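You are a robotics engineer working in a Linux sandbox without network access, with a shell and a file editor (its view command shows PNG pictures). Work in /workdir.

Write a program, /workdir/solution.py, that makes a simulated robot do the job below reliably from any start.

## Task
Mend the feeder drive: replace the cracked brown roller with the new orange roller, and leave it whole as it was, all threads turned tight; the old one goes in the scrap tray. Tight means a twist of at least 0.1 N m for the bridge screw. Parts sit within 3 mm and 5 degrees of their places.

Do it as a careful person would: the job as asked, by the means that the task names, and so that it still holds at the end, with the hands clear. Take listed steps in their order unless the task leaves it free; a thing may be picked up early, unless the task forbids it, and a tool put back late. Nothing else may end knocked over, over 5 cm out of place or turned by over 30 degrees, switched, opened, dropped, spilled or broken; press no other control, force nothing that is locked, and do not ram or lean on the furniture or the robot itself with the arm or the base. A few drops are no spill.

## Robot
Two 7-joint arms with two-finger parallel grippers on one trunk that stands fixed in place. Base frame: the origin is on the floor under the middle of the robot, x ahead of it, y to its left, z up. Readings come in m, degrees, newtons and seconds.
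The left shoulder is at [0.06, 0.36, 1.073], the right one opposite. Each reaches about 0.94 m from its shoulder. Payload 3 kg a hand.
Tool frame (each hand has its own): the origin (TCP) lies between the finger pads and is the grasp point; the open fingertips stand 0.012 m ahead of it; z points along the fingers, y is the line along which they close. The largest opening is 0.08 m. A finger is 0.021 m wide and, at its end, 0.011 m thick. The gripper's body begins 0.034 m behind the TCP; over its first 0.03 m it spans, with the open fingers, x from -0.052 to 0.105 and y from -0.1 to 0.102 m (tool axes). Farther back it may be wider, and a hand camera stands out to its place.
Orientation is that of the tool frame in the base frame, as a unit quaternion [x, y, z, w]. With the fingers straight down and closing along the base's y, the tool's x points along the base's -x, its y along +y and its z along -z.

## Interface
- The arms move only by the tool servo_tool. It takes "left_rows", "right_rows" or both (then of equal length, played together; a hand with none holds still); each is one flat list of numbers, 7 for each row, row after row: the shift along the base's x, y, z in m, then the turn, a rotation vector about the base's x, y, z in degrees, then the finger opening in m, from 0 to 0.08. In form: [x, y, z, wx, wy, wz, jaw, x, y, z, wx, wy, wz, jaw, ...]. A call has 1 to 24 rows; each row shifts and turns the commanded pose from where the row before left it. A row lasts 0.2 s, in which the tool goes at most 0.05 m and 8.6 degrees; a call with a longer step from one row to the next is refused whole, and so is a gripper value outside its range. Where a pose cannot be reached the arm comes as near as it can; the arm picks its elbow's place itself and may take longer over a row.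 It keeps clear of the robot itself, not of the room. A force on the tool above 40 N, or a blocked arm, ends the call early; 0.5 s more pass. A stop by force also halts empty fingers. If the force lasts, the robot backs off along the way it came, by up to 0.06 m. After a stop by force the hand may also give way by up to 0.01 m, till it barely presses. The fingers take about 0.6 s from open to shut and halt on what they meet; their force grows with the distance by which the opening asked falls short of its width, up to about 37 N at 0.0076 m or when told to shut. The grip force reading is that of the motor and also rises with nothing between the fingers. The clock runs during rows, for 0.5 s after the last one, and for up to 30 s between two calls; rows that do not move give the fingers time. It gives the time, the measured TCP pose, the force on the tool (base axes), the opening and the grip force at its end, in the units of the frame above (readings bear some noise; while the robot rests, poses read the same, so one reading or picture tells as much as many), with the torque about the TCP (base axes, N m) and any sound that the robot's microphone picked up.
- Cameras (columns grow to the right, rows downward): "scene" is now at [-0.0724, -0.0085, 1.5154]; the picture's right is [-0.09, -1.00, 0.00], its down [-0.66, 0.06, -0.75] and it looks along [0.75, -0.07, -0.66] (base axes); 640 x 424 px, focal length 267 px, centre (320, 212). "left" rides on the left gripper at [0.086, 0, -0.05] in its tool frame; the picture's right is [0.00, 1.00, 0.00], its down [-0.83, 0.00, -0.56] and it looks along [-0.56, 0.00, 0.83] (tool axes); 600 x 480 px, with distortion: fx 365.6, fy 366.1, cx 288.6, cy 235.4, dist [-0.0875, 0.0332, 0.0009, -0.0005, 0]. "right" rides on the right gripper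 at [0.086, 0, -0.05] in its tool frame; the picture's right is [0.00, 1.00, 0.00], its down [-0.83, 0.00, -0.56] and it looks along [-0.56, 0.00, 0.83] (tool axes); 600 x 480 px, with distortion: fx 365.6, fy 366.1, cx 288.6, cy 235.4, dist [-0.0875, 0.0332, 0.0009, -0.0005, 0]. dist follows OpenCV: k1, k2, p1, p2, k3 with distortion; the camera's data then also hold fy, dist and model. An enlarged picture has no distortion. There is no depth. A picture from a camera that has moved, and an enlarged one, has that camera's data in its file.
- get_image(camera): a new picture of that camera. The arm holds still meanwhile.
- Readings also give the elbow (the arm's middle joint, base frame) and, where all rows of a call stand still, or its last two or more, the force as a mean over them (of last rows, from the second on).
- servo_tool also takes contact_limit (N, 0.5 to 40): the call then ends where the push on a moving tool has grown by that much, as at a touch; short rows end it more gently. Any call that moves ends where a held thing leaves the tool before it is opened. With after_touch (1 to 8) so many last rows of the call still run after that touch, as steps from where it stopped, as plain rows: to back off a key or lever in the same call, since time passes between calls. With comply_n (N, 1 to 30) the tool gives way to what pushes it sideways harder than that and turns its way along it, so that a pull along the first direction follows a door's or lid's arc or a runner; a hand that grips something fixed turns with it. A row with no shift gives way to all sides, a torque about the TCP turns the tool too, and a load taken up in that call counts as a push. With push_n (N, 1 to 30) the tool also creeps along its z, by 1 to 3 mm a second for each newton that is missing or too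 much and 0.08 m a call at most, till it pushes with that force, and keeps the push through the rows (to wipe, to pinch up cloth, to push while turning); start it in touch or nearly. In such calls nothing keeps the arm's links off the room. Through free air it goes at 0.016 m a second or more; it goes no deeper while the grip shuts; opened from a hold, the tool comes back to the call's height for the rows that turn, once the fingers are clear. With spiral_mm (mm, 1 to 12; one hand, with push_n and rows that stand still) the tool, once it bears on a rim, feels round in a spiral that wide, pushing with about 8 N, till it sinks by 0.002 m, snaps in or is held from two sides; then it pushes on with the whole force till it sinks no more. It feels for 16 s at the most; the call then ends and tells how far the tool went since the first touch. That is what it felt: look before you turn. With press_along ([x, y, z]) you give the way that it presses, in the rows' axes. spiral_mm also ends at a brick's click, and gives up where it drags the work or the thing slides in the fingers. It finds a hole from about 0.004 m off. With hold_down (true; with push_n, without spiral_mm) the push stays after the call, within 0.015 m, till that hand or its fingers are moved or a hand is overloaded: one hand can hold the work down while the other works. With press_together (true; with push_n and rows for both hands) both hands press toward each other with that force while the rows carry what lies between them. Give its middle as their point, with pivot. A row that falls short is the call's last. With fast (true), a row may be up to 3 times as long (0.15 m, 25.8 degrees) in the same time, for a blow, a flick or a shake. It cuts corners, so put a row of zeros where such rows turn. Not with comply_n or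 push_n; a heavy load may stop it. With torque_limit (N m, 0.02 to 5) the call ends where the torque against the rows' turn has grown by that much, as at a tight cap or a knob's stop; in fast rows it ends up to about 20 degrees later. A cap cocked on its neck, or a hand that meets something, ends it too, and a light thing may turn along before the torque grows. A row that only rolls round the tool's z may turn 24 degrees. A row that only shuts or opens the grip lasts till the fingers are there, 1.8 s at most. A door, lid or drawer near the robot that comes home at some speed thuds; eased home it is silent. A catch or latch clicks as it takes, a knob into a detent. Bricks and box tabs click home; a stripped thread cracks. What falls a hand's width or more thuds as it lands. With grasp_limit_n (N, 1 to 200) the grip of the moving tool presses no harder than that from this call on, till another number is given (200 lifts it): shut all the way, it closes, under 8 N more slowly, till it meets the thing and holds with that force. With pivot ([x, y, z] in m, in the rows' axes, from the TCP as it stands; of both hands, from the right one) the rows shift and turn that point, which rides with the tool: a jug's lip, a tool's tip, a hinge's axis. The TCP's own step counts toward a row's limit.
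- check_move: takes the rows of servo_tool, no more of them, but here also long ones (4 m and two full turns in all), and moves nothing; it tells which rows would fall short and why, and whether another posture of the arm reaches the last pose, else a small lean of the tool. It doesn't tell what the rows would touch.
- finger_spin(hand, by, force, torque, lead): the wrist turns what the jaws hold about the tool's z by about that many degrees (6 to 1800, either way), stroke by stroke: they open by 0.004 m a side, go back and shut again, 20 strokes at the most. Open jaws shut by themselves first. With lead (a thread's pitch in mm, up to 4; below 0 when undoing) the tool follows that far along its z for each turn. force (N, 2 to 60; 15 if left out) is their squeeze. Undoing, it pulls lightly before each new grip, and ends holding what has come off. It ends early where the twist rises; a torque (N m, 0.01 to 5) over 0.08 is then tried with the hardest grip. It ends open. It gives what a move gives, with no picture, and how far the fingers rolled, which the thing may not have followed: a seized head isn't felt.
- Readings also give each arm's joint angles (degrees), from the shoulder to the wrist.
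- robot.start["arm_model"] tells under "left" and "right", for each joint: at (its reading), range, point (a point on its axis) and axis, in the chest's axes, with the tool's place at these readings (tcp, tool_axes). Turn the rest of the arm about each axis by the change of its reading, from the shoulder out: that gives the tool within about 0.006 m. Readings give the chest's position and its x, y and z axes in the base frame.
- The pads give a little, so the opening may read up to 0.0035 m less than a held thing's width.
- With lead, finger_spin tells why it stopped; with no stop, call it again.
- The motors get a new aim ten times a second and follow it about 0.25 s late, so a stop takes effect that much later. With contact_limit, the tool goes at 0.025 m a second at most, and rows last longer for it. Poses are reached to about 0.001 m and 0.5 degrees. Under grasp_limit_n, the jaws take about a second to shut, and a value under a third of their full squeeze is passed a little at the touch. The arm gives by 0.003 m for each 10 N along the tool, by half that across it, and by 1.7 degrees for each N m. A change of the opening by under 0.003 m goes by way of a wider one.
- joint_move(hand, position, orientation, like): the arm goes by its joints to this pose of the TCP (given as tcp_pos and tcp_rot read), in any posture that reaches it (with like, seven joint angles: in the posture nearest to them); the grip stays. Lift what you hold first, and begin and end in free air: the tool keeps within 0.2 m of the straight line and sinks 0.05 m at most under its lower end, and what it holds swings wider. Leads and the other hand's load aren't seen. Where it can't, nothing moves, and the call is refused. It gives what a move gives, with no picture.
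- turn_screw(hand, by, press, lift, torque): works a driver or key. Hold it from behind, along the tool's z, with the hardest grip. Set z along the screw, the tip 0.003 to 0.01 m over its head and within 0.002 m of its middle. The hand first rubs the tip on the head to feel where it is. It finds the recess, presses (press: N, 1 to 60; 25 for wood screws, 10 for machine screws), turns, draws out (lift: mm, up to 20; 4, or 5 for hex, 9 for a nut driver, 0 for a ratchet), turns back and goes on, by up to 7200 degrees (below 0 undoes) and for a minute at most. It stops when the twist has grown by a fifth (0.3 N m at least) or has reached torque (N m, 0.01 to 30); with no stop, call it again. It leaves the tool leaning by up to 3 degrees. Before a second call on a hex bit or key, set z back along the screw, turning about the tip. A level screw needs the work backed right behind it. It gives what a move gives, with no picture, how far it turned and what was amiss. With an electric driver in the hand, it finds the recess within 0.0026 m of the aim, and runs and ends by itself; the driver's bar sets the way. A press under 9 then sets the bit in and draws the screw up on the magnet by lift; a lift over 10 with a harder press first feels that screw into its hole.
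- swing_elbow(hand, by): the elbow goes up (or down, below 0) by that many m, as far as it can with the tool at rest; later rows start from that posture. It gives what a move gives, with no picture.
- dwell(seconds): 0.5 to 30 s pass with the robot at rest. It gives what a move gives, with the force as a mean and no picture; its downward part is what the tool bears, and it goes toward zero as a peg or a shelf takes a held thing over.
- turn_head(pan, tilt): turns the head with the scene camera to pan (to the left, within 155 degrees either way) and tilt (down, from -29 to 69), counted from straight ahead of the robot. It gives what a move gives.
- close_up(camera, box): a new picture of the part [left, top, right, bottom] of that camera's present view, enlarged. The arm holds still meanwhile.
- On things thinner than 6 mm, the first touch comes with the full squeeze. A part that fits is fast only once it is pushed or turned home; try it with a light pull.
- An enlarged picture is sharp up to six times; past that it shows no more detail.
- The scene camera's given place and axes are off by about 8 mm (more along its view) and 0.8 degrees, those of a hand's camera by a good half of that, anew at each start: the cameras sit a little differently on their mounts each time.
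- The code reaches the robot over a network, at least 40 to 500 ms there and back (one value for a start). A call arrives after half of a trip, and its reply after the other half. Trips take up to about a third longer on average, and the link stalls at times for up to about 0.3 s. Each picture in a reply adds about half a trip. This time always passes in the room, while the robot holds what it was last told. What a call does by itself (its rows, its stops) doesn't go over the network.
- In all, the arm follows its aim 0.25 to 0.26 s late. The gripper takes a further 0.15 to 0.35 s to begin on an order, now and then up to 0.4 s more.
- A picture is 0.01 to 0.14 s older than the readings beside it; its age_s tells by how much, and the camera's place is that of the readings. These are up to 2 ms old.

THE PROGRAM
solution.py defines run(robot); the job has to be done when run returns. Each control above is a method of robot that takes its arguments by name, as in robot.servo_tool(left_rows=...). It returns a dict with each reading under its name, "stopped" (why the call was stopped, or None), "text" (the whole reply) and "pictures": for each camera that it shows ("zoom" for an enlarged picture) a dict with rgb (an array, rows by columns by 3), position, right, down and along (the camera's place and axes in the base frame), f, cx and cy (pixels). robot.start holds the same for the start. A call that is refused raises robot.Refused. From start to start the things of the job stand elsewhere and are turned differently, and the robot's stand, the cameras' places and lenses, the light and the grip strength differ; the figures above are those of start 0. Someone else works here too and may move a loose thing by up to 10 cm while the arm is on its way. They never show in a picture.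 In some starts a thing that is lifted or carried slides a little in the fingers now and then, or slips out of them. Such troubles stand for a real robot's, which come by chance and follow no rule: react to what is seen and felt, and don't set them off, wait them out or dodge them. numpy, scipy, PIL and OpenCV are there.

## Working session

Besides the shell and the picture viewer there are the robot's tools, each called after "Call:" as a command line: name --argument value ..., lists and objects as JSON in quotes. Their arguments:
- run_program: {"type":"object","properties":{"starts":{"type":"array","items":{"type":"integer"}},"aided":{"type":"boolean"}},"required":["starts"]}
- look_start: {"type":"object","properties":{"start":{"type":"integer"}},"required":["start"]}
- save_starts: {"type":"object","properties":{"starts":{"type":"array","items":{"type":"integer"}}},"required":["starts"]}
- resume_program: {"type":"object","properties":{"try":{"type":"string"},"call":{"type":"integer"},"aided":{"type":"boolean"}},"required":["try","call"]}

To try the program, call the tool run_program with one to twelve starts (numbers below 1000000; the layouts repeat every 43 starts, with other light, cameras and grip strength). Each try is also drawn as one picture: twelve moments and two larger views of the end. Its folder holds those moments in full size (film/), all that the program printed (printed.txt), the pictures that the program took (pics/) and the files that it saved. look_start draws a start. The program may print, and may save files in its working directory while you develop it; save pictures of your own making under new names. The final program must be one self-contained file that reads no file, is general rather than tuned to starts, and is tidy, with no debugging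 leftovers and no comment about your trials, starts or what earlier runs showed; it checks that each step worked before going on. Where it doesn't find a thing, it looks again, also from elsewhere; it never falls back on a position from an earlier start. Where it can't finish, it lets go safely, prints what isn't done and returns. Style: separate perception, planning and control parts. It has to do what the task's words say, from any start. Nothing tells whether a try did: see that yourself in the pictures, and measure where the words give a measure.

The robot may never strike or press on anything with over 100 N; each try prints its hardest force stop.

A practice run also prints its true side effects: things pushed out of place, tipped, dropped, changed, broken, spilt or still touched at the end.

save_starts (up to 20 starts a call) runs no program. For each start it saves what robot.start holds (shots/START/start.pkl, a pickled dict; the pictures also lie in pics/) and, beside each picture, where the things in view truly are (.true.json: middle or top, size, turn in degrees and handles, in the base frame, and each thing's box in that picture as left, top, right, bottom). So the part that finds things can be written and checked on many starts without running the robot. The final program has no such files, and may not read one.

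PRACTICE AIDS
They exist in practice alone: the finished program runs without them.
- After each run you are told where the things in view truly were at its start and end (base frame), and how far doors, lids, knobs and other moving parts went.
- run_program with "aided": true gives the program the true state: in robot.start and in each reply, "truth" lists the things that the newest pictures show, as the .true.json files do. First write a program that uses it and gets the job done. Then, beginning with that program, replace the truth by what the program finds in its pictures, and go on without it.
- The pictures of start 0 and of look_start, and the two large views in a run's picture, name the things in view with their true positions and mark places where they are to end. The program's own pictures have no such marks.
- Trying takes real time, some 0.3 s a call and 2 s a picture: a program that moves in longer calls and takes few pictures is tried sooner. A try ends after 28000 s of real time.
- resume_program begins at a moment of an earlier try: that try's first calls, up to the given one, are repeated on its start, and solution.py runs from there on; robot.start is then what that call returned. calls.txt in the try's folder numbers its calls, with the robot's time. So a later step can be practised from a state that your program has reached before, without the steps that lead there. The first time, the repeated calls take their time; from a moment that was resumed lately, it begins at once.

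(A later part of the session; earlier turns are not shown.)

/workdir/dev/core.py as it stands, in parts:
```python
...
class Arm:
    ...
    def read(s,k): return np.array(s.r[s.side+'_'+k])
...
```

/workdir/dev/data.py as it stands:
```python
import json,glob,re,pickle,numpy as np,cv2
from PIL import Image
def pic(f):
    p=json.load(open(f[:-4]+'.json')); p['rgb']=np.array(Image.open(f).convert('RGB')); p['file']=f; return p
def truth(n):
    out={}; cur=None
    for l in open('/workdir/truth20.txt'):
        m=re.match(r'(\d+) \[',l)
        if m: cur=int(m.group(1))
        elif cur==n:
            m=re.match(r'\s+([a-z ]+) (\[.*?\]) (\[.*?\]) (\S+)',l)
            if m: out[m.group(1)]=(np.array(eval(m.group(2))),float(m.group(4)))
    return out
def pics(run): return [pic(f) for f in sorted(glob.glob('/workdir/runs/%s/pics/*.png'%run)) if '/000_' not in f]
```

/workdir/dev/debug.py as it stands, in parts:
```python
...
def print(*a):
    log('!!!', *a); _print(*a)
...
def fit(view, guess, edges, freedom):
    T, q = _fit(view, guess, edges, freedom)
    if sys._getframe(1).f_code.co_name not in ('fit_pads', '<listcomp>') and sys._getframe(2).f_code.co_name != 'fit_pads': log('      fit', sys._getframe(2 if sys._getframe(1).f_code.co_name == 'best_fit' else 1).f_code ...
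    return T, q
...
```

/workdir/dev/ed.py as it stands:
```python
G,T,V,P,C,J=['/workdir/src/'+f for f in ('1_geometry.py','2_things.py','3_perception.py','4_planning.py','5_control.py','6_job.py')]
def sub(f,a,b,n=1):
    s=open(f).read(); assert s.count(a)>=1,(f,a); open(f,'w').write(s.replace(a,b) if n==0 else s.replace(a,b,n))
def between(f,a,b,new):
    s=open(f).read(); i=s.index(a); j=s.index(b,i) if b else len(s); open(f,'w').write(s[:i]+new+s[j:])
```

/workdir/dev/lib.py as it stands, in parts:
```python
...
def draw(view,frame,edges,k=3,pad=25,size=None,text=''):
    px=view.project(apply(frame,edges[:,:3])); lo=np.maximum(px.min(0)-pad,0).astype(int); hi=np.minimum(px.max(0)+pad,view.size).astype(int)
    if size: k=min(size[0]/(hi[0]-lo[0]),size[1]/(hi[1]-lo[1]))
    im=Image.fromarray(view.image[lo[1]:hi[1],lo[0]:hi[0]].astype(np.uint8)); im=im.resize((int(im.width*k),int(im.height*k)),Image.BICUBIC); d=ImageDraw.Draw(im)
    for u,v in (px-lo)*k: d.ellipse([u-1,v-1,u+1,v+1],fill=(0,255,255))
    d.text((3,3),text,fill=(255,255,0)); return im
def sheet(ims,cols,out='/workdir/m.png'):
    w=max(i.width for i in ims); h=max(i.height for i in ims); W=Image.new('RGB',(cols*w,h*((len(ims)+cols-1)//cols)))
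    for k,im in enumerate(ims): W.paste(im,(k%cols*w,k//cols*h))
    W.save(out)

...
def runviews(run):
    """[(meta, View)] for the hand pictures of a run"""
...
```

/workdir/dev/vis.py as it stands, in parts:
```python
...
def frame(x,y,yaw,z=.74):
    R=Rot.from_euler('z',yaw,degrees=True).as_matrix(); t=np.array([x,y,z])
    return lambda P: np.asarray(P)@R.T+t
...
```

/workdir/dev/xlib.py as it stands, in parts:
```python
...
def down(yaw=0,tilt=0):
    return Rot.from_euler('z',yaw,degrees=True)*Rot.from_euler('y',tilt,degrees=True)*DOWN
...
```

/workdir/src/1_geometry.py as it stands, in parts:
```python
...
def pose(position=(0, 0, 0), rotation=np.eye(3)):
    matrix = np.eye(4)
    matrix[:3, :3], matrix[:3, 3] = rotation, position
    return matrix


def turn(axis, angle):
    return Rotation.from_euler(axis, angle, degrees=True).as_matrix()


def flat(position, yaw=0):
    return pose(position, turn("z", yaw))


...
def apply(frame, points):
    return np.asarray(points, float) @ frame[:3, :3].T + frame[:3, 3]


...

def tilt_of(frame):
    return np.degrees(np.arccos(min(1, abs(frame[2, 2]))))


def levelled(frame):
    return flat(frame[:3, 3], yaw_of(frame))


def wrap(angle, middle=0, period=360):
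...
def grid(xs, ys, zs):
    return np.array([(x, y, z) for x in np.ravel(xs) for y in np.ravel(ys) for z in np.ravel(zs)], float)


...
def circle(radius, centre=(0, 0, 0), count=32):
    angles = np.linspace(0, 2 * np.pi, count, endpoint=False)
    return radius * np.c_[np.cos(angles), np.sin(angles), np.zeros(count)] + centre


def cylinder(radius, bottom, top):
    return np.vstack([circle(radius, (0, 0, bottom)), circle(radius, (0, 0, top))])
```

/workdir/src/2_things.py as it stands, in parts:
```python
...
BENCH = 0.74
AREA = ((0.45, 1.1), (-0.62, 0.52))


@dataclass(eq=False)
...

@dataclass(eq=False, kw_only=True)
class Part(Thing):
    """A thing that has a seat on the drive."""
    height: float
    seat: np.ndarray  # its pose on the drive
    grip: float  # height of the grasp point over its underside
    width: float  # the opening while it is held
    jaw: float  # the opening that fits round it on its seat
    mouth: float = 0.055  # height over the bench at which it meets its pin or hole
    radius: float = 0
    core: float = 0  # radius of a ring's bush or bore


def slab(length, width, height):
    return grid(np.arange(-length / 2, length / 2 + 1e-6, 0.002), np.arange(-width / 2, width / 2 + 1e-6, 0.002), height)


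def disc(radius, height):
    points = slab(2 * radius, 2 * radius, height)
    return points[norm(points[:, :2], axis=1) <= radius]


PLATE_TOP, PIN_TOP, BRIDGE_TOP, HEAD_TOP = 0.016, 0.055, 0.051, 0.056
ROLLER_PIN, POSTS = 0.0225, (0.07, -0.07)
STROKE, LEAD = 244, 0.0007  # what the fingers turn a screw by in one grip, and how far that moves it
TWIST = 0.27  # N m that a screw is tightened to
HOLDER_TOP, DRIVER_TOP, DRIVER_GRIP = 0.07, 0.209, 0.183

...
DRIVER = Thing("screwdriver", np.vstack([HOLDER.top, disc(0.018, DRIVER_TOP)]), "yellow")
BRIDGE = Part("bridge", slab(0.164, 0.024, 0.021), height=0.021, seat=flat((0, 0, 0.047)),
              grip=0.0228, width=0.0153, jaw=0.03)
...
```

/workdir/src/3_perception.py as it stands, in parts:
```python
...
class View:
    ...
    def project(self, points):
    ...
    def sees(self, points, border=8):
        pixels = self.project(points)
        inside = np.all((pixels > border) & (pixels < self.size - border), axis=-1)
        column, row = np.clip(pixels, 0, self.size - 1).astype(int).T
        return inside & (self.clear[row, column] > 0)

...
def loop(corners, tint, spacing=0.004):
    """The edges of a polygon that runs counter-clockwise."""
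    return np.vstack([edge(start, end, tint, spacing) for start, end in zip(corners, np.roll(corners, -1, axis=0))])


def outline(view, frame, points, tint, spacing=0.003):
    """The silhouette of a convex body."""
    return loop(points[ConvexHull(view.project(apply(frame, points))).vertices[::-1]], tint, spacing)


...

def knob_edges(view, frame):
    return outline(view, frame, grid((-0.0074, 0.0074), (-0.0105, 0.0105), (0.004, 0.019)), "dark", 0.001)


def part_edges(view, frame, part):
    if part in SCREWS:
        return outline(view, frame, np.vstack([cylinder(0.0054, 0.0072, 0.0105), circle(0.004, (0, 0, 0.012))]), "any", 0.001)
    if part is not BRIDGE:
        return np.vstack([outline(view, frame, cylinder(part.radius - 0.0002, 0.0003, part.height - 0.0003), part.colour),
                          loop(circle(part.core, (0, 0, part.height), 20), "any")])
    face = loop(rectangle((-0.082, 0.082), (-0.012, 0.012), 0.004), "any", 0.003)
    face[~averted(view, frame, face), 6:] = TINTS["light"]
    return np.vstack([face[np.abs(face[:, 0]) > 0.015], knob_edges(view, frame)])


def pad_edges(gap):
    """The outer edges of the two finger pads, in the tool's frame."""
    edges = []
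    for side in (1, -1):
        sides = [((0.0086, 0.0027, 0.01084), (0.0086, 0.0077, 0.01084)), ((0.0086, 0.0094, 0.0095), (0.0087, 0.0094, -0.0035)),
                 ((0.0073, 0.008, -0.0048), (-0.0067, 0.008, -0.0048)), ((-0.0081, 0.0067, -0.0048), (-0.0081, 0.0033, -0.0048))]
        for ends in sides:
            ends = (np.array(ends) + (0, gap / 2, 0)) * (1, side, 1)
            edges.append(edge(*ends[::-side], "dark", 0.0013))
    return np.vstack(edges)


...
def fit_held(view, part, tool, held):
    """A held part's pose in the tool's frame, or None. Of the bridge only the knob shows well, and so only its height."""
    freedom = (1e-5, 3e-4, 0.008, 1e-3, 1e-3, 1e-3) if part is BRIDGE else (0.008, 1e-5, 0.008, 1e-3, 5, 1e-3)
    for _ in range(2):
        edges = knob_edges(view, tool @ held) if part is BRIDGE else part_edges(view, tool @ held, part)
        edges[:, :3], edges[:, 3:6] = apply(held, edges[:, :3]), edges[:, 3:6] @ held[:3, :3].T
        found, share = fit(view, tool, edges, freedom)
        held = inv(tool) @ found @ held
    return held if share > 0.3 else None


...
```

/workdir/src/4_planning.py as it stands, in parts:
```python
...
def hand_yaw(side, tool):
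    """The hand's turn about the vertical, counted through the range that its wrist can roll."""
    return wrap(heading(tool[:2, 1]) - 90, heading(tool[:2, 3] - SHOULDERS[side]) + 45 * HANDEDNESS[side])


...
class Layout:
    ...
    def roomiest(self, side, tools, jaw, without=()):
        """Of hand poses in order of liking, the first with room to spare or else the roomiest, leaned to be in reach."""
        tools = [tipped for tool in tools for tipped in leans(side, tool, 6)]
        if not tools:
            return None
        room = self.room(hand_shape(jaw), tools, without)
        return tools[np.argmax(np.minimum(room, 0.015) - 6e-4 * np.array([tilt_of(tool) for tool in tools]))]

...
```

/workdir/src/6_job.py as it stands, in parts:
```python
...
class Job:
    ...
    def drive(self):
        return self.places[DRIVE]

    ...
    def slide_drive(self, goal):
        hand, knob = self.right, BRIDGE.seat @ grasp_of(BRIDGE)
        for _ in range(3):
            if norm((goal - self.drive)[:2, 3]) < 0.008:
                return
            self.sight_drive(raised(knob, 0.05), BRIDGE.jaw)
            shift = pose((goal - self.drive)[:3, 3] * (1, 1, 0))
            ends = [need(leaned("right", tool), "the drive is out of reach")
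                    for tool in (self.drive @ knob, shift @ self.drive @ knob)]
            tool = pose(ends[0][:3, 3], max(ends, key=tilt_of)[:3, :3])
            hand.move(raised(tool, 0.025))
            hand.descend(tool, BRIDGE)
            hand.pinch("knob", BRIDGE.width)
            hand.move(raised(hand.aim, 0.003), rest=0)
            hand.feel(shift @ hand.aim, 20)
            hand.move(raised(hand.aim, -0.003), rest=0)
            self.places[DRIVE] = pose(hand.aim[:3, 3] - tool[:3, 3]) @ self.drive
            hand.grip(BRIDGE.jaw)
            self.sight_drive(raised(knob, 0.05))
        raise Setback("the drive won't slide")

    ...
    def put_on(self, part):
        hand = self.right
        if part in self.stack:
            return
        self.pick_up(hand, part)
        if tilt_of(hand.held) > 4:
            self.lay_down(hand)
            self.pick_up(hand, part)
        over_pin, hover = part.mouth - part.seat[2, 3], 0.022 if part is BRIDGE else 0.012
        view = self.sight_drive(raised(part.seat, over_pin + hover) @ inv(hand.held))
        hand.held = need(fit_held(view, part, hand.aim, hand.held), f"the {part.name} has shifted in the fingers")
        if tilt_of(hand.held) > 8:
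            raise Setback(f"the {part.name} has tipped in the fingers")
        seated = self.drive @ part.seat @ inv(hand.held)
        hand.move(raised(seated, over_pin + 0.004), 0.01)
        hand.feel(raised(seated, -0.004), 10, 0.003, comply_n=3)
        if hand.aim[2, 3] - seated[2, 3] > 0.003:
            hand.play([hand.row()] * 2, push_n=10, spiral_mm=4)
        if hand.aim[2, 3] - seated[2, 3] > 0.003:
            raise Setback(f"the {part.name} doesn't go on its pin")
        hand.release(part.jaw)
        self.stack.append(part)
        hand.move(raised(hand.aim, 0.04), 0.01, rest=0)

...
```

Call:
run_program --starts '[2,3,5,12]' --aided true

```text
start 2: the program ran to its end; ended at 267 s after 151 calls; force stops 5, the hardest at 69 N; side effects: none; picture: runs/042_start2/film.png
truly, at the start (base frame, m): feeder drive base middle [0.716, 0.037, 0.767], turned -83.0 degrees; tape sprocket middle [0.713, 0.059, 0.772], turned -83.0 degrees; new orange roller middle [0.629, -0.269, 0.749], turned 97.0 degrees; brass spacer middle [0.719, 0.014, 0.781], turned -83.0 degrees; steel bridge middle [0.716, 0.037, 0.797], turned -83.0 degrees; bridge screw middle [0.707, 0.106, 0.789], turned -83.0 degrees; bridge screw middle [0.725, -0.033, 0.789], turned -83.0 degrees; cracked brown roller middle [0.719, 0.014, 0.768], turned -83.0 degrees; scrap top [0.8, 0.25, 0.744], turned -90.0 degrees; cross screwdriver middle [0.782, -0.306, 0.846], turned -107.0 degrees; scrap tray middle [0.8, 0.25, 0.755], turned -90.0 degrees
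truly, at the end (base frame, m): feeder drive base middle [0.677, 0.025, 0.767], turned -83.0 degrees; tape sprocket middle [0.674, 0.048, 0.772], turned -83.0 degrees; new orange roller middle [0.629, -0.269, 0.749], turned 97.0 degrees; brass spacer middle [0.679, 0.003, 0.781], turned -83.0 degrees; steel bridge middle [0.677, 0.025, 0.797], turned -83.0 degrees; bridge screw middle [0.668, 0.095, 0.789], turned -83.0 degrees; bridge screw middle [0.768, -0.219, 0.744], turned -104.0 degrees; cracked brown roller middle [0.679, 0.003, 0.768], turned -83.0 degrees; scrap top [0.8, 0.25, 0.744], turned -90.0 degrees; cross screwdriver middle [0.782, -0.303, 0.846], turned -122.0 degrees
Trying to shots: the right hand was stopped on its way
Trying to shots: the right hand was stopped on its way
Trying to shots: the right hand was stopped on its way
Trying to shots: the right hand was stopped on its way
Trying to shots: the right hand was stopped on its way
Not done: shots

start 3: the program ran to its end; ended at 262 s after 134 calls; force stops 5, the hardest at 56 N; side effects: none; picture: runs/042_start3/film.png
truly, at the start (base frame, m): feeder drive base middle [0.696, 0.046, 0.767], turned -40.0 degrees; tape sprocket middle [0.679, 0.06, 0.772], turned -40.0 degrees; new orange roller middle [0.733, -0.215, 0.749], turned 180.0 degrees; brass spacer middle [0.713, 0.031, 0.781], turned -40.0 degrees; steel bridge middle [0.696, 0.046, 0.797], turned -40.0 degrees; bridge screw middle [0.643, 0.091, 0.789], turned -40.0 degrees; bridge screw middle [0.749, 0.0, 0.789], turned -40.0 degrees; cracked brown roller middle [0.713, 0.031, 0.768], turned -40.0 degrees; scrap top [0.8, 0.25, 0.744], turned -90.0 degrees; cross screwdriver middle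 [0.782, -0.306, 0.846], turned -107.0 degrees; scrap tray middle [0.8, 0.25, 0.755], turned -90.0 degrees
truly, at the end (base frame, m): feeder drive base middle [0.677, 0.036, 0.767], turned -40.0 degrees; tape sprocket middle [0.66, 0.05, 0.772], turned -40.0 degrees; new orange roller middle [0.733, -0.215, 0.749], turned 180.0 degrees; steel bridge middle [0.677, 0.036, 0.797], turned -40.0 degrees; bridge screw middle [0.624, 0.081, 0.789], turned -40.0 degrees; bridge screw middle [0.809, -0.204, 0.744], turned 40.0 degrees; cracked brown roller middle [0.694, 0.022, 0.768], turned -40.0 degrees; scrap top [0.8, 0.25, 0.744], turned -90.0 degrees; cross screwdriver middle [0.782, -0.302, 0.846], turned -115.0 degrees
Trying to shots: the right hand was stopped on its way
Trying to shots: the right hand was stopped on its way
Trying to shots: the right hand was stopped on its way
Trying to shots: the right hand was stopped on its way
Trying to shots: the right hand was stopped on its way
Not done: shots

start 5: the program ran to its end; ended at 519 s after 306 calls; force stops 2, the hardest at 48 N; side effects: none; picture: runs/042_start5/film.png
truly, at the start (base frame, m): feeder drive base middle [0.647, 0.029, 0.767], turned -78.0 degrees; tape sprocket middle [0.642, 0.051, 0.772], turned -78.0 degrees; new orange roller middle [0.718, -0.181, 0.749], turned -25.0 degrees; brass spacer middle [0.651, 0.007, 0.781], turned -78.0 degrees; steel bridge middle [0.647, 0.029, 0.797], turned -78.0 degrees; bridge screw middle [0.632, 0.097, 0.789], turned -78.0 degrees; bridge screw middle [0.661, -0.04, 0.789], turned -78.0 degrees; cracked brown roller middle [0.651, 0.007, 0.768], turned -78.0 degrees; scrap top [0.8, 0.25, 0.744], turned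 -90.0 degrees; scrap tray middle [0.8, 0.25, 0.755], turned -90.0 degrees; cross screwdriver middle [0.782, -0.306, 0.846], turned -107.0 degrees
truly, at the end (base frame, m): feeder drive base middle [0.646, 0.029, 0.767], turned -78.0 degrees; tape sprocket middle [0.642, 0.051, 0.772], turned -78.0 degrees; new orange roller middle [0.718, -0.181, 0.749], turned -25.0 degrees; steel bridge middle [0.646, 0.029, 0.797], turned -78.0 degrees; bridge screw middle [0.632, 0.098, 0.789], turned -78.0 degrees; bridge screw middle [0.781, -0.125, 0.746], turned -56.0 degrees; cracked brown roller middle [0.651, 0.007, 0.768], turned -78.0 degrees; scrap top [0.8, 0.25, 0.744], turned -90.0 degrees; cross screwdriver middle [0.785, -0.308, 0.846], turned 166.0 degrees
Trying to shots: the right hand was stopped on its way
The feeder drive is mended.

start 12: the program ran to its end; ended at 1025 s after 664 calls; force stops 0; side effects: none; picture: runs/042_start12/film.png
truly, at the start (base frame, m): feeder drive base middle [0.765, -0.005, 0.767], turned -116.0 degrees; tape sprocket middle [0.775, 0.015, 0.772], turned -116.0 degrees; new orange roller middle [0.688, -0.18, 0.749], turned -73.0 degrees; brass spacer middle [0.755, -0.026, 0.781], turned -116.0 degrees; steel bridge middle [0.765, -0.005, 0.797], turned -116.0 degrees; bridge screw middle [0.795, 0.058, 0.789], turned -116.0 degrees; bridge screw middle [0.735, -0.068, 0.789], turned -116.0 degrees; cracked brown roller middle [0.755, -0.026, 0.768], turned -116.0 degrees; scrap top [0.8, 0.25, 0.744], turned -90.0 degrees; cross screwdriver middle [0.782, -0.306, 0.846], turned -107.0 degrees; scrap tray middle [0.8, 0.25, 0.755], turned -90.0 degrees
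truly, at the end (base frame, m): feeder drive base middle [0.676, -0.026, 0.767], turned -116.0 degrees; tape sprocket middle [0.686, -0.006, 0.772], turned -116.0 degrees; new orange roller middle [0.688, -0.18, 0.749], turned -73.0 degrees; brass spacer middle [0.666, -0.046, 0.781], turned -116.0 degrees; steel bridge middle [0.676, -0.026, 0.797], turned -116.0 degrees; bridge screw middle [0.707, 0.037, 0.789], turned -116.0 degrees; bridge screw middle [0.644, -0.26, 0.746], turned -95.0 degrees; cracked brown roller middle [0.666, -0.046, 0.768], turned -116.0 degrees; scrap top [0.8, 0.25, 0.744], turned -90.0 degrees; cross screwdriver middle [0.782, -0.306, 0.846], turned -107.0 degrees
Trying to shots: the right hand can't get where it should
Trying to shots: the right hand can't get where it should
Trying to shots: the right hand can't get where it should
Trying to shots: the right hand can't get where it should
Trying to shots: the right hand can't get where it should
Not done: shots
```

```bash
cd /workdir; for s in 2 3 5 12; do grep -h "^SCREW" runs/042_start$s/log.txt | cut -c7- | tr -s ' ' | tr '\n' ';' | cut -c1-900; echo; grep -h "^LEAN" runs/042_start$s/log.txt | head -7; done
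cat > dev/t21.py <<'EOF'
exec(open('/workdir/dev/lib.py').read())
ims=[]; seen=set()
for s in (12,5,2,3):
    for m,v in runviews('042_start%d'%s):
        if '_zoom' not in v.file: continue
        t=min([t for t in m['truth'] if 'bridge screw' in t['name']],key=lambda t:t['centre'][2])
        key=(s,t['tilt'],round(hand_yaw('right',m['aim'])/40))
        if key in seen or len(ims)>=18: continue
        seen.add(key)
        F=pose(t['centre']); e=np.hstack([circle(.011,count=4),np.zeros((4,6))])
        ims.append(draw(v,F,e,pad=10,size=(200,200),text='%d t%s'%(s,t['tilt'])))
sheet(ims,6); print(len(ims))
EOF
python3 dev/t21.py
```

```text
0 [-0. -1. 6.] 0;1 [-0. -0. 6.] 0;2 [-0. -0. 6.] 0;3 [ 78. -19. 4.] 71;0 [ 78. -19. 4.] 71;0 [ 78. -19. 4.] 71;0 [ 78. -19. 4.] 71;0 [ 78. -19. 4.] 71;

0 [-1. -0. 6.] 0;1 [ 1. -2. 6.] 0;2 [ 74. -64. 4.] 71;0 [ 74. -64. 4.] 71;0 [ 74. -64. 4.] 71;0 [ 74. -64. 4.] 71;0 [ 74. -64. 4.] 71;

0 [ 1. -0. 6.] 0;1 [-0. -0. 6.] 0;2 [-0. -1. 6.] 0;3 [-0. -0. 6.] 0;4 [1. 1. 6.] 0;5 [-0. -1. 6.] 0;6 [-0. -0. 6.] 0;0 [-0. -1. 6.] 0;1 [-0. -1. 6.] 0;2 [-1. -0. 6.] 0;3 [ 1. -1. 6.] 0;4 [-0. -0. 6.] 0;5 [-0. -0. 6.] 0;6 [ 1. -0. 6.] 0;

LEAN 45 corner over bench 15.8 x side z -0.7042969011511891
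LEAN 52 corner over bench 30.0 x side z -0.7863755462011622
LEAN 58 corner over bench 41.1 x side z -0.8470872499867484
LEAN 64 corner over bench 66.1 x side z -0.8988814604011384
LEAN -24 corner over bench 0.2 x side z 0.40873492379787807
LEAN -32 corner over bench 0.3 x side z 0.5306280046333623
LEAN -40 corner over bench 42.4 x side z 0.6250132655206592
0 [-1. 1. 6.] 0;1 [ 1. -0. 6.] 0;2 [ 1. -0. 6.] 0;3 [ 1. -0. 6.] 0;4 [-0. 1. 6.] 0;5 [-0. -0. 6.] 0;6 [-0. -1. 6.] 0;0 [-58. 19. 6.] 180;1 [ 1. -1. 6.] 180;2 [-1. -0. 6.] 180;3 [ 1. -0. 6.] 180;4 [-0. -1. 6.] 180;5 [-0. 1. 6.] 180;6 [-0. -1. 6.] 180;0 [-1. -1. 6.] 180;1 [-0. 1. 6.] 180;2 [1. 1. 6.] 180;3 [ 1. -1. 6.] 180;4 [-1. -1. 6.] 180;5 [ 1. -1. 6.] 180;6 [-0. -0. 6.] 180;0 [-0. -2. 6.] 180;1 [-0. 1. 6.] 180;2 [-1. -0. 6.] 180;3 [-1. -1. 6.] 180;4 [-0. -1. 6.] 180;5 [ 1. -0. 6.] 180;6 [-1. -0. 6.] 180;0 [-0. -1. 6.] 180;1 [ 2. -0. 6.] 180;2 [-0. -1. 6.] 180;3 [-2. -1. 6.] 180;4 [ 1. -0. 6.] 180;5 [-1. -0. 6.] 180;6 [-0. -1. 6.] 180;

LEAN 45 corner over bench 17.4 x side z -0.7105930157105019
LEAN 52 corner over bench 27.7 x side z -0.7836019702934822
LEAN 58 corner over bench 40.5 x side z -0.8494696014486597
LEAN 45 corner over bench 17.8 x side z -0.7029693960711374
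LEAN 52 corner over bench 29.3 x side z -0.7874886255687215
LEAN 58 corner over bench 40.7 x side z -0.849469547740703
LEAN 45 corner over bench 16.7 x side z -0.7029749107526774Traceback (most recent call last):
  File "/workdir/dev/t21.py", line 11, in <module>
    ims.append(draw(v,F,e,pad=10,size=(200,200),text='%d t%s'%(s,t['tilt'])))
               ~~~~^^^^^^^^^^^^^^^^^^^^^^^^^^^^^^^^^^^^^^^^^^^^^^^^^^^^^^^^^
  File "<string>", line 9, in draw
    im = self.im.resize(size, resample, box)
ValueError: height and width must be > 0
```

View /workdir/m.png

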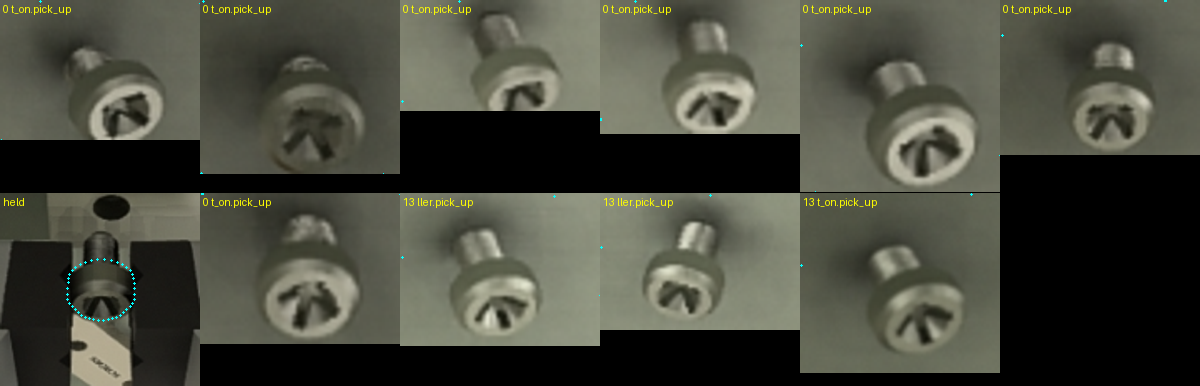

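```bash
cd /workdir; grep -B3 "^LEAN -40" runs/042_start5/log.txt | cut -c1-260; grep -B1 "^LEAN -32" runs/042_start5/log.txt | cut -c1-200; sed -i "s/if key in seen or len(ims)>=18: continue/if key in seen or len(ims)>=18 or not v.sees(np.array([t['centre']]),30)[0]: continue/" dev/t21.py; python3 dev/t21.py
```

```text
298 r move t501 [ 660.9 -449.3  805.3] y0/32.0 F [-0.3, -0.4, -0.3] Mz -0.02 g 0.0293 
299 r move t502 [ 660.  -451.5  819.8] y-0/40.1 F [0.0, 0.5, 0.7] Mz 0.01 g 0.0293 
300 r feel t506 [ 660.2 -453.8  798.3] y-0/38.7 F [0.7, 0.3, -0.4] Mz 0.02 g 0.0293 the right forearm leant on something, up to 45 N | hardest press of base, trunk or arm so far: 44 N | stopped in row 12 (right hand): the arm was blocked (forearm on something 
LEAN -40 corner over bench 42.4 x side z 0.6250132655206592
297 r feel t500 [ 660.3 -449.5  756. ] y0/32.0 F [-2.2, -0.8, 0.9] Mz -0.04 g 0.0292 the right forearm leant on something, up to 16 N | stopped in row 18 (right hand): the force on the tool passed its
LEAN -32 corner over bench 0.3 x side z 0.5306280046333623
13
```

View /workdir/m.png

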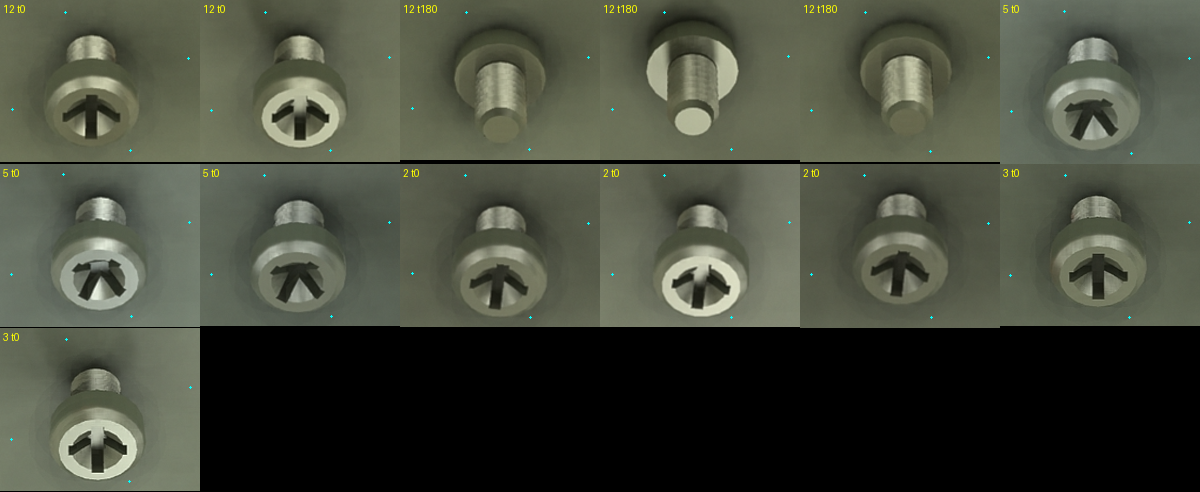

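```bash
cd /workdir; cat dev/t17.py; python3 - <<'EOF'
exec(open('/workdir/dev/ed.py').read())
sub(G,'''def tilt_of(frame):
    return np.degrees(np.arccos(min(1, abs(frame[2, 2]))))
''','''def tilt_of(frame):
    return np.degrees(np.arccos(np.clip(frame[2, 2], -1, 1)))


def lean_of(tool):
    """How far a hand is from pointing straight down."""
    return 180 - tilt_of(tool)
''')
sub(P,'tilt_of(tool)','lean_of(tool)',0)
sub(J,'key=tilt_of','key=lean_of'); sub(J,'tilt_of(hand.held)','lean_of(hand.held)',0)
between(T,'@dataclass(eq=False, kw_only=True)','def slab','''@dataclass(eq=False, kw_only=True)
class Part(Thing):
    """A thing that has a seat on the drive."""
    pieces: list  # its convex pieces from the bottom up, each as corner points and a colour
    seat: np.ndarray  # its pose on the drive
    grip: float  # height of the grasp point over its underside
    width: float  # the opening while it is held
    jaw: float  # the opening that fits round it on its seat
    rests: list  # the tilts, about its y and x axes, in which it may come to rest
    mouth: float = 0.055  # height over the bench at which it meets its pin or hole
    faces: tuple = ()  # radii of the circles that show on its underside and on its top

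    @property
    def height(self):
        return self.top[0, 2]

    @property
    def radius(self):
        return self.top[:, 1].max()

    @property
    def waist(self):
        """The point that belongs between the pads, however it lies."""
        return np.array([0, 0, self.grip - BITE])


''')
sub(T,'AREA = ((0.45, 1.1), (-0.62, 0.52))\n','AREA = ((0.45, 1.1), (-0.62, 0.52))\nBITE = 0.0065  # from the grasp point to where the pads bear\n')
between(T,'BRIDGE = Part(',None,'''
RING_RESTS = [(0, tilt) for tilt in (0, 20, 45, 70, 90)]
BRIDGE = Part("bridge", slab(0.164, 0.024, 0.021), "dark",
              pieces=[(grid((-0.082, 0.082), (-0.012, 0.012), (0, 0.004)), "any"),
                      (grid((-0.0074, 0.0074), (-0.0105, 0.0105), (0.004, 0.019)), "dark")],
              seat=flat((0, 0, 0.047)), grip=0.0228, width=0.0153, jaw=0.03,
              rests=[(0, 0), (8, 0), (0, 25), (0, 90), (8, 90), (-8, 90)])
SPACER = Part("spacer", disc(0.01, 0.009), "yellow", pieces=[(cylinder(0.0098, 0.0003, 0.0087), "yellow")],
              seat=flat((ROLLER_PIN, 0, 0.037)), grip=0.0135, width=0.0186, jaw=0.032, rests=RING_RESTS,
              faces=(0.0043, 0.0043))
OLD_ROLLER, NEW_ROLLER = (
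    Part(name, disc(0.018, 0.018), colour, pieces=[(cylinder(0.0178, 0.0003, 0.0177), colour)],
         seat=flat((ROLLER_PIN, 0, 0.019), 65), grip=0.017, width=0.035, jaw=0.046, rests=RING_RESTS, faces=(0.009, 0.009))
    for name, colour in (("cracked roller", "brown"), ("new roller", "orange")))
SCREWS = [Part("screw", disc(0.006, 0.012), "edge",
               pieces=[(np.vstack([circle(0.0021), cylinder(0.0029, 0.0008, 0.007)]), "any"),
                       (np.vstack([cylinder(0.0055, 0.007, 0.0108), circle(0.0045, (0, 0, 0.012))]), "any")],
               seat=flat((u, 0, 0.047)), grip=0.0168, width=0.0095, jaw=0.019, mouth=BRIDGE_TOP,
               rests=[(0, tilt) for tilt in (0, 71, 90, 180)], faces=(0.0021, 0.0045)) for u in POSTS]
''')
between(V,'def knob_edges','def pad_edges','''def part_edges(view, frame, part):
    """The outlines of a part's pieces, as far as they show, and the circle on the face that is turned to the camera."""
    from_above = int(apply(inv(frame), view.frame[:3, 3])[2] > part.height / 2)
    edges = [loop(circle(part.faces[from_above], (0, 0, from_above * part.height), 20), "any")] if part.faces else []
    nearer = None
    for points, tint in part.pieces[::-1] if from_above else part.pieces:
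        piece = outline(view, frame, points, tint, np.ptp(points[:, 0]) / 40)
        if nearer is not None:
            piece = piece[np.any(view.project(apply(frame, piece[:, :3])) @ nearer[:, :2].T + nearer[:, 2] > 2, axis=1)]
        edges.append(piece)
        nearer = ConvexHull(view.project(apply(frame, points))).equations
    return np.vstack(edges)


''')
sub(V,"edges = knob_edges(view, tool @ held) if part is BRIDGE else part_edges(view, tool @ held, part)","edges = outline(view, tool @ held, *part.pieces[1], 0.001) if part is BRIDGE else part_edges(view, tool @ held, part)")
EOF
cat > dev/t21.py <<'EOF'
exec(open('/workdir/dev/lib.py').read())
ims=[]; seen=set(); S=SCREWS[0]
for s in (12,5,2,3):
    for m,v in runviews('042_start%d'%s):
        if '_zoom' not in v.file: continue
        t=min([t for t in m['truth'] if 'bridge screw' in t['name']],key=lambda t:t['centre'][2])
        key=(s,t['tilt'],round(hand_yaw('right',m['aim'])/40))
        if key in seen or len(ims)>=8 or not v.sees(np.array([t['centre']]),30)[0]: continue
        seen.add(key)
        F=pose(t['centre'],turn('x',t['tilt']))@pose((0,0,-.006))
        F,q=fit(v,F,part_edges(v,F,S),(.004,.004,.004,1e-3,1e-3,1e-3))
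        ims.append(draw(v,F,part_edges(v,F,S),pad=20,size=(300,300),text='%d t%s q%.2f %s'%(s,t['tilt'],q,np.round((apply(F,(0,0,.006))-t['centre'])*1e3,1))))
sheet(ims,4); print(len(ims))
EOF
python3 dev/t21.py
```

```text
exec(open('/workdir/dev/lib.py').read())
P={p.name:p for p in (BRIDGE,SPACER,OLD_ROLLER,NEW_ROLLER)}; TN={'bridge':'steel bridge','spacer':'brass spacer','cracked roller':'cracked brown roller','new roller':'new orange roller'}
for run in sorted(glob.glob('/workdir/runs/%s*'%sys.argv[1])):
  out=[]
  for m,v in runviews(run.split('/')[-1]):
    if m['who'].endswith('pick_up'):
        name=min((n for n in P if n in m['places']),key=lambda n:norm(m['places'][n][:2,3]-m['aim'][:2,3])); part=P[name]; g=m['places'][name]
        yaws=range(-180,0,3) if part is BRIDGE else (0,)
        T,q=search(v,clues_for(part),around(g,.12),yaws,BENCH,.002 if part in(BRIDGE,SPACER) else .003)
        F,q2=fit(v,T,part_edges(v,T,part),(0.008, 0.008, 0.0003, 1e-3, 1e-3, 3 if part is BRIDGE else 1e-3))
        t=[t for t in m['truth'] or [] if t['name']==TN[name]]
        out.append('%s %.2f/%.2f %s'%(name[:3],q,q2,np.round((F[:2,3]-t[0]['centre'][:2])*1e3,1) if t else np.round((F-g)[:2,3]*1e3)))
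  print(run[-7:],' | '.join(out))
8
```

View /workdir/m.png

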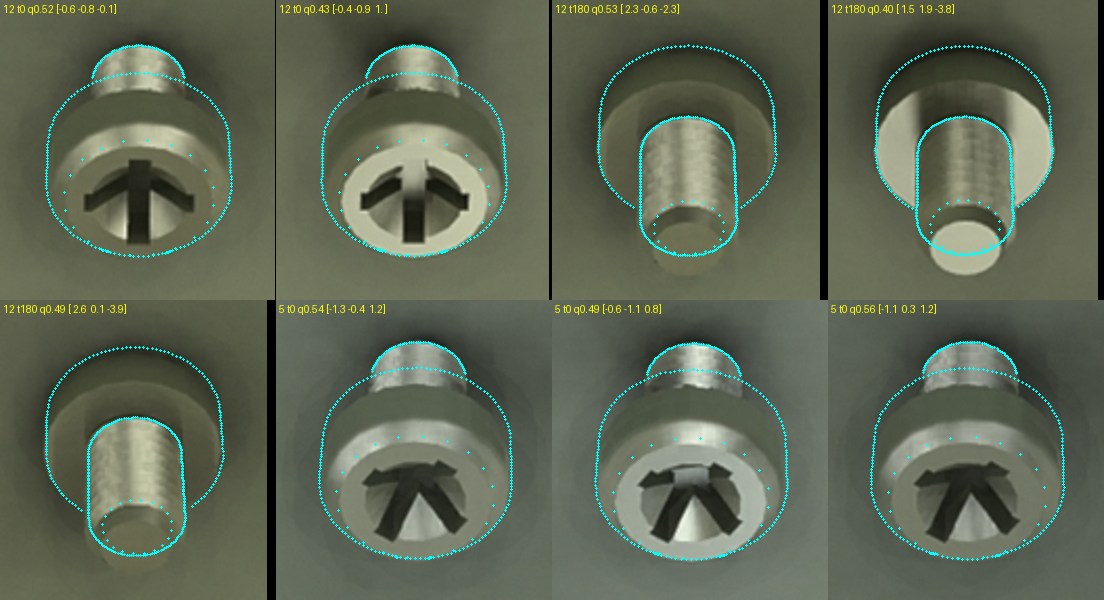

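```bash
cd /workdir && wc -l src/*.py && cat src/1_geometry.py src/2_things.py
```

```text
   94 src/1_geometry.py
   80 src/2_things.py
  392 src/3_perception.py
  164 src/4_planning.py
  170 src/5_control.py
  439 src/6_job.py
 1339 total
"""Mend the feeder drive: swap its cracked roller for the new one.

The fingers undo and run in the two bridge screws, and the screwdriver tightens them. What comes off the drive
waits on the bench beside it. Lengths are in metres and angles in degrees; a pose is a 4 x 4 matrix.
"""
from dataclasses import dataclass
from functools import cached_property

import cv2
import numpy as np
from numpy.linalg import inv, norm
from scipy.ndimage import distance_transform_edt, gaussian_filter1d
from scipy.optimize import least_squares
from scipy.spatial import ConvexHull
from scipy.spatial.transform import Rotation


# ======================================================================================================================
# Geometry
# ======================================================================================================================

def pose(position=(0, 0, 0), rotation=np.eye(3)):
    matrix = np.eye(4)
    matrix[:3, :3], matrix[:3, 3] = rotation, position
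    return matrix


def turn(axis, angle):
    return Rotation.from_euler(axis, angle, degrees=True).as_matrix()


def flat(position, yaw=0):
    return pose(position, turn("z", yaw))


def twist(step):
    return pose(step[:3], Rotation.from_rotvec(step[3:], degrees=True).as_matrix())


def raised(frame, height):
    return pose((0, 0, height)) @ frame


def apply(frame, points):
    return np.asarray(points, float) @ frame[:3, :3].T + frame[:3, 3]


def heading(vector):
    return np.degrees(np.arctan2(vector[1], vector[0]))


def yaw_of(frame):
    return heading(frame[:, 0])


def tilt_of(frame):
    return np.degrees(np.arccos(np.clip(frame[2, 2], -1, 1)))


def lean_of(tool):
    """How far a hand is from pointing straight down."""
    return 180 - tilt_of(tool)


def levelled(frame):
    return flat(frame[:3, 3], yaw_of(frame))


def wrap(angle, middle=0, period=360):
    return (angle - middle + period / 2) % period + middle - period / 2


def align(source, target):
    """The smallest rotation that turns one direction into another."""
    return Rotation.align_vectors([target], [source])[0].as_matrix()


def grid(xs, ys, zs):
    return np.array([(x, y, z) for x in np.ravel(xs) for y in np.ravel(ys) for z in np.ravel(zs)], float)


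def rectangle(xs, ys, z):
    return grid(xs, ys, z)[[0, 2, 3, 1]]


def circle(radius, centre=(0, 0, 0), count=32):
    angles = np.linspace(0, 2 * np.pi, count, endpoint=False)
    return radius * np.c_[np.cos(angles), np.sin(angles), np.zeros(count)] + centre


def cylinder(radius, bottom, top):
    return np.vstack([circle(radius, (0, 0, bottom)), circle(radius, (0, 0, top))])


# ======================================================================================================================
# The things: a thing's frame lies in the middle of its underside
# ======================================================================================================================

BENCH = 0.74
AREA = ((0.45, 1.1), (-0.62, 0.52))
BITE = 0.0065  # from the grasp point to where the pads bear


@dataclass(eq=False)
class Thing:
    name: str
    top: np.ndarray  # points that cover it from above
    colour: str = ""


@dataclass(eq=False, kw_only=True)
class Part(Thing):
    """A thing that has a seat on the drive."""
    pieces: list  # its convex pieces from the bottom up, each as corner points and a colour
    seat: np.ndarray  # its pose on the drive
    grip: float  # height of the grasp point over its underside
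    width: float  # the opening while it is held
    jaw: float  # the opening that fits round it on its seat
    rests: list  # the tilts, about its y and x axes, in which it may come to rest
    mouth: float = 0.055  # height over the bench at which it meets its pin or hole
    faces: tuple = ()  # radii of the circles that show on its underside and on its top

    @property
    def height(self):
        return self.top[0, 2]

    @property
    def radius(self):
        return self.top[:, 1].max()

    @property
    def waist(self):
        """The point that belongs between the pads, however it lies."""
        return np.array([0, 0, self.grip - BITE])


def slab(length, width, height):
    return grid(np.arange(-length / 2, length / 2 + 1e-6, 0.002), np.arange(-width / 2, width / 2 + 1e-6, 0.002), height)


def disc(radius, height):
    points = slab(2 * radius, 2 * radius, height)
    return points[norm(points[:, :2], axis=1) <= radius]


PLATE_TOP, PIN_TOP, BRIDGE_TOP, HEAD_TOP = 0.016, 0.055, 0.051, 0.056
ROLLER_PIN, POSTS = 0.0225, (0.07, -0.07)
STROKE, LEAD = 244, 0.0007  # what the fingers turn a screw by in one grip, and how far that moves it
TWIST = 0.27  # N m that a screw is tightened to
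HOLDER_TOP, DRIVER_TOP, DRIVER_GRIP = 0.07, 0.209, 0.183

DRIVE = Thing("feeder drive", np.vstack([slab(0.22, 0.11, PLATE_TOP), slab(0.21, 0.05, PIN_TOP)]))
TRAY = Thing("scrap tray", slab(0.13, 0.1, 0.03), "red")
HOLDER = Thing("holder", disc(0.04, HOLDER_TOP))
DRIVER = Thing("screwdriver", np.vstack([HOLDER.top, disc(0.018, DRIVER_TOP)]), "yellow")

RING_RESTS = [(0, tilt) for tilt in (0, 20, 45, 70, 90)]
BRIDGE = Part("bridge", slab(0.164, 0.024, 0.021), "dark",
              pieces=[(grid((-0.082, 0.082), (-0.012, 0.012), (0, 0.004)), "any"),
                      (grid((-0.0074, 0.0074), (-0.0105, 0.0105), (0.004, 0.019)), "dark")],
              seat=flat((0, 0, 0.047)), grip=0.0228, width=0.0153, jaw=0.03,
              rests=[(0, 0), (8, 0), (0, 25), (0, 90), (8, 90), (-8, 90)])
SPACER = Part("spacer", disc(0.01, 0.009), "yellow", pieces=[(cylinder(0.0098, 0.0003, 0.0087), "yellow")],
              seat=flat((ROLLER_PIN, 0, 0.037)), grip=0.0135, width=0.0186, jaw=0.032, rests=RING_RESTS,
              faces=(0.0043, 0.0043))
OLD_ROLLER, NEW_ROLLER = (
    Part(name, disc(0.018, 0.018), colour, pieces=[(cylinder(0.0178, 0.0003, 0.0177), colour)],
         seat=flat((ROLLER_PIN, 0, 0.019), 65), grip=0.017, width=0.035, jaw=0.046, rests=RING_RESTS, faces=(0.009, 0.009))
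    for name, colour in (("cracked roller", "brown"), ("new roller", "orange")))
SCREWS = [Part("screw", disc(0.006, 0.012), "edge",
               pieces=[(np.vstack([circle(0.0021), cylinder(0.0029, 0.0008, 0.007)]), "any"),
                       (np.vstack([cylinder(0.0055, 0.007, 0.0108), circle(0.0045, (0, 0, 0.012))]), "any")],
               seat=flat((u, 0, 0.047)), grip=0.0168, width=0.0095, jaw=0.019, mouth=BRIDGE_TOP,
               rests=[(0, tilt) for tilt in (0, 71, 90, 180)], faces=(0.0021, 0.0045)) for u in POSTS]
```

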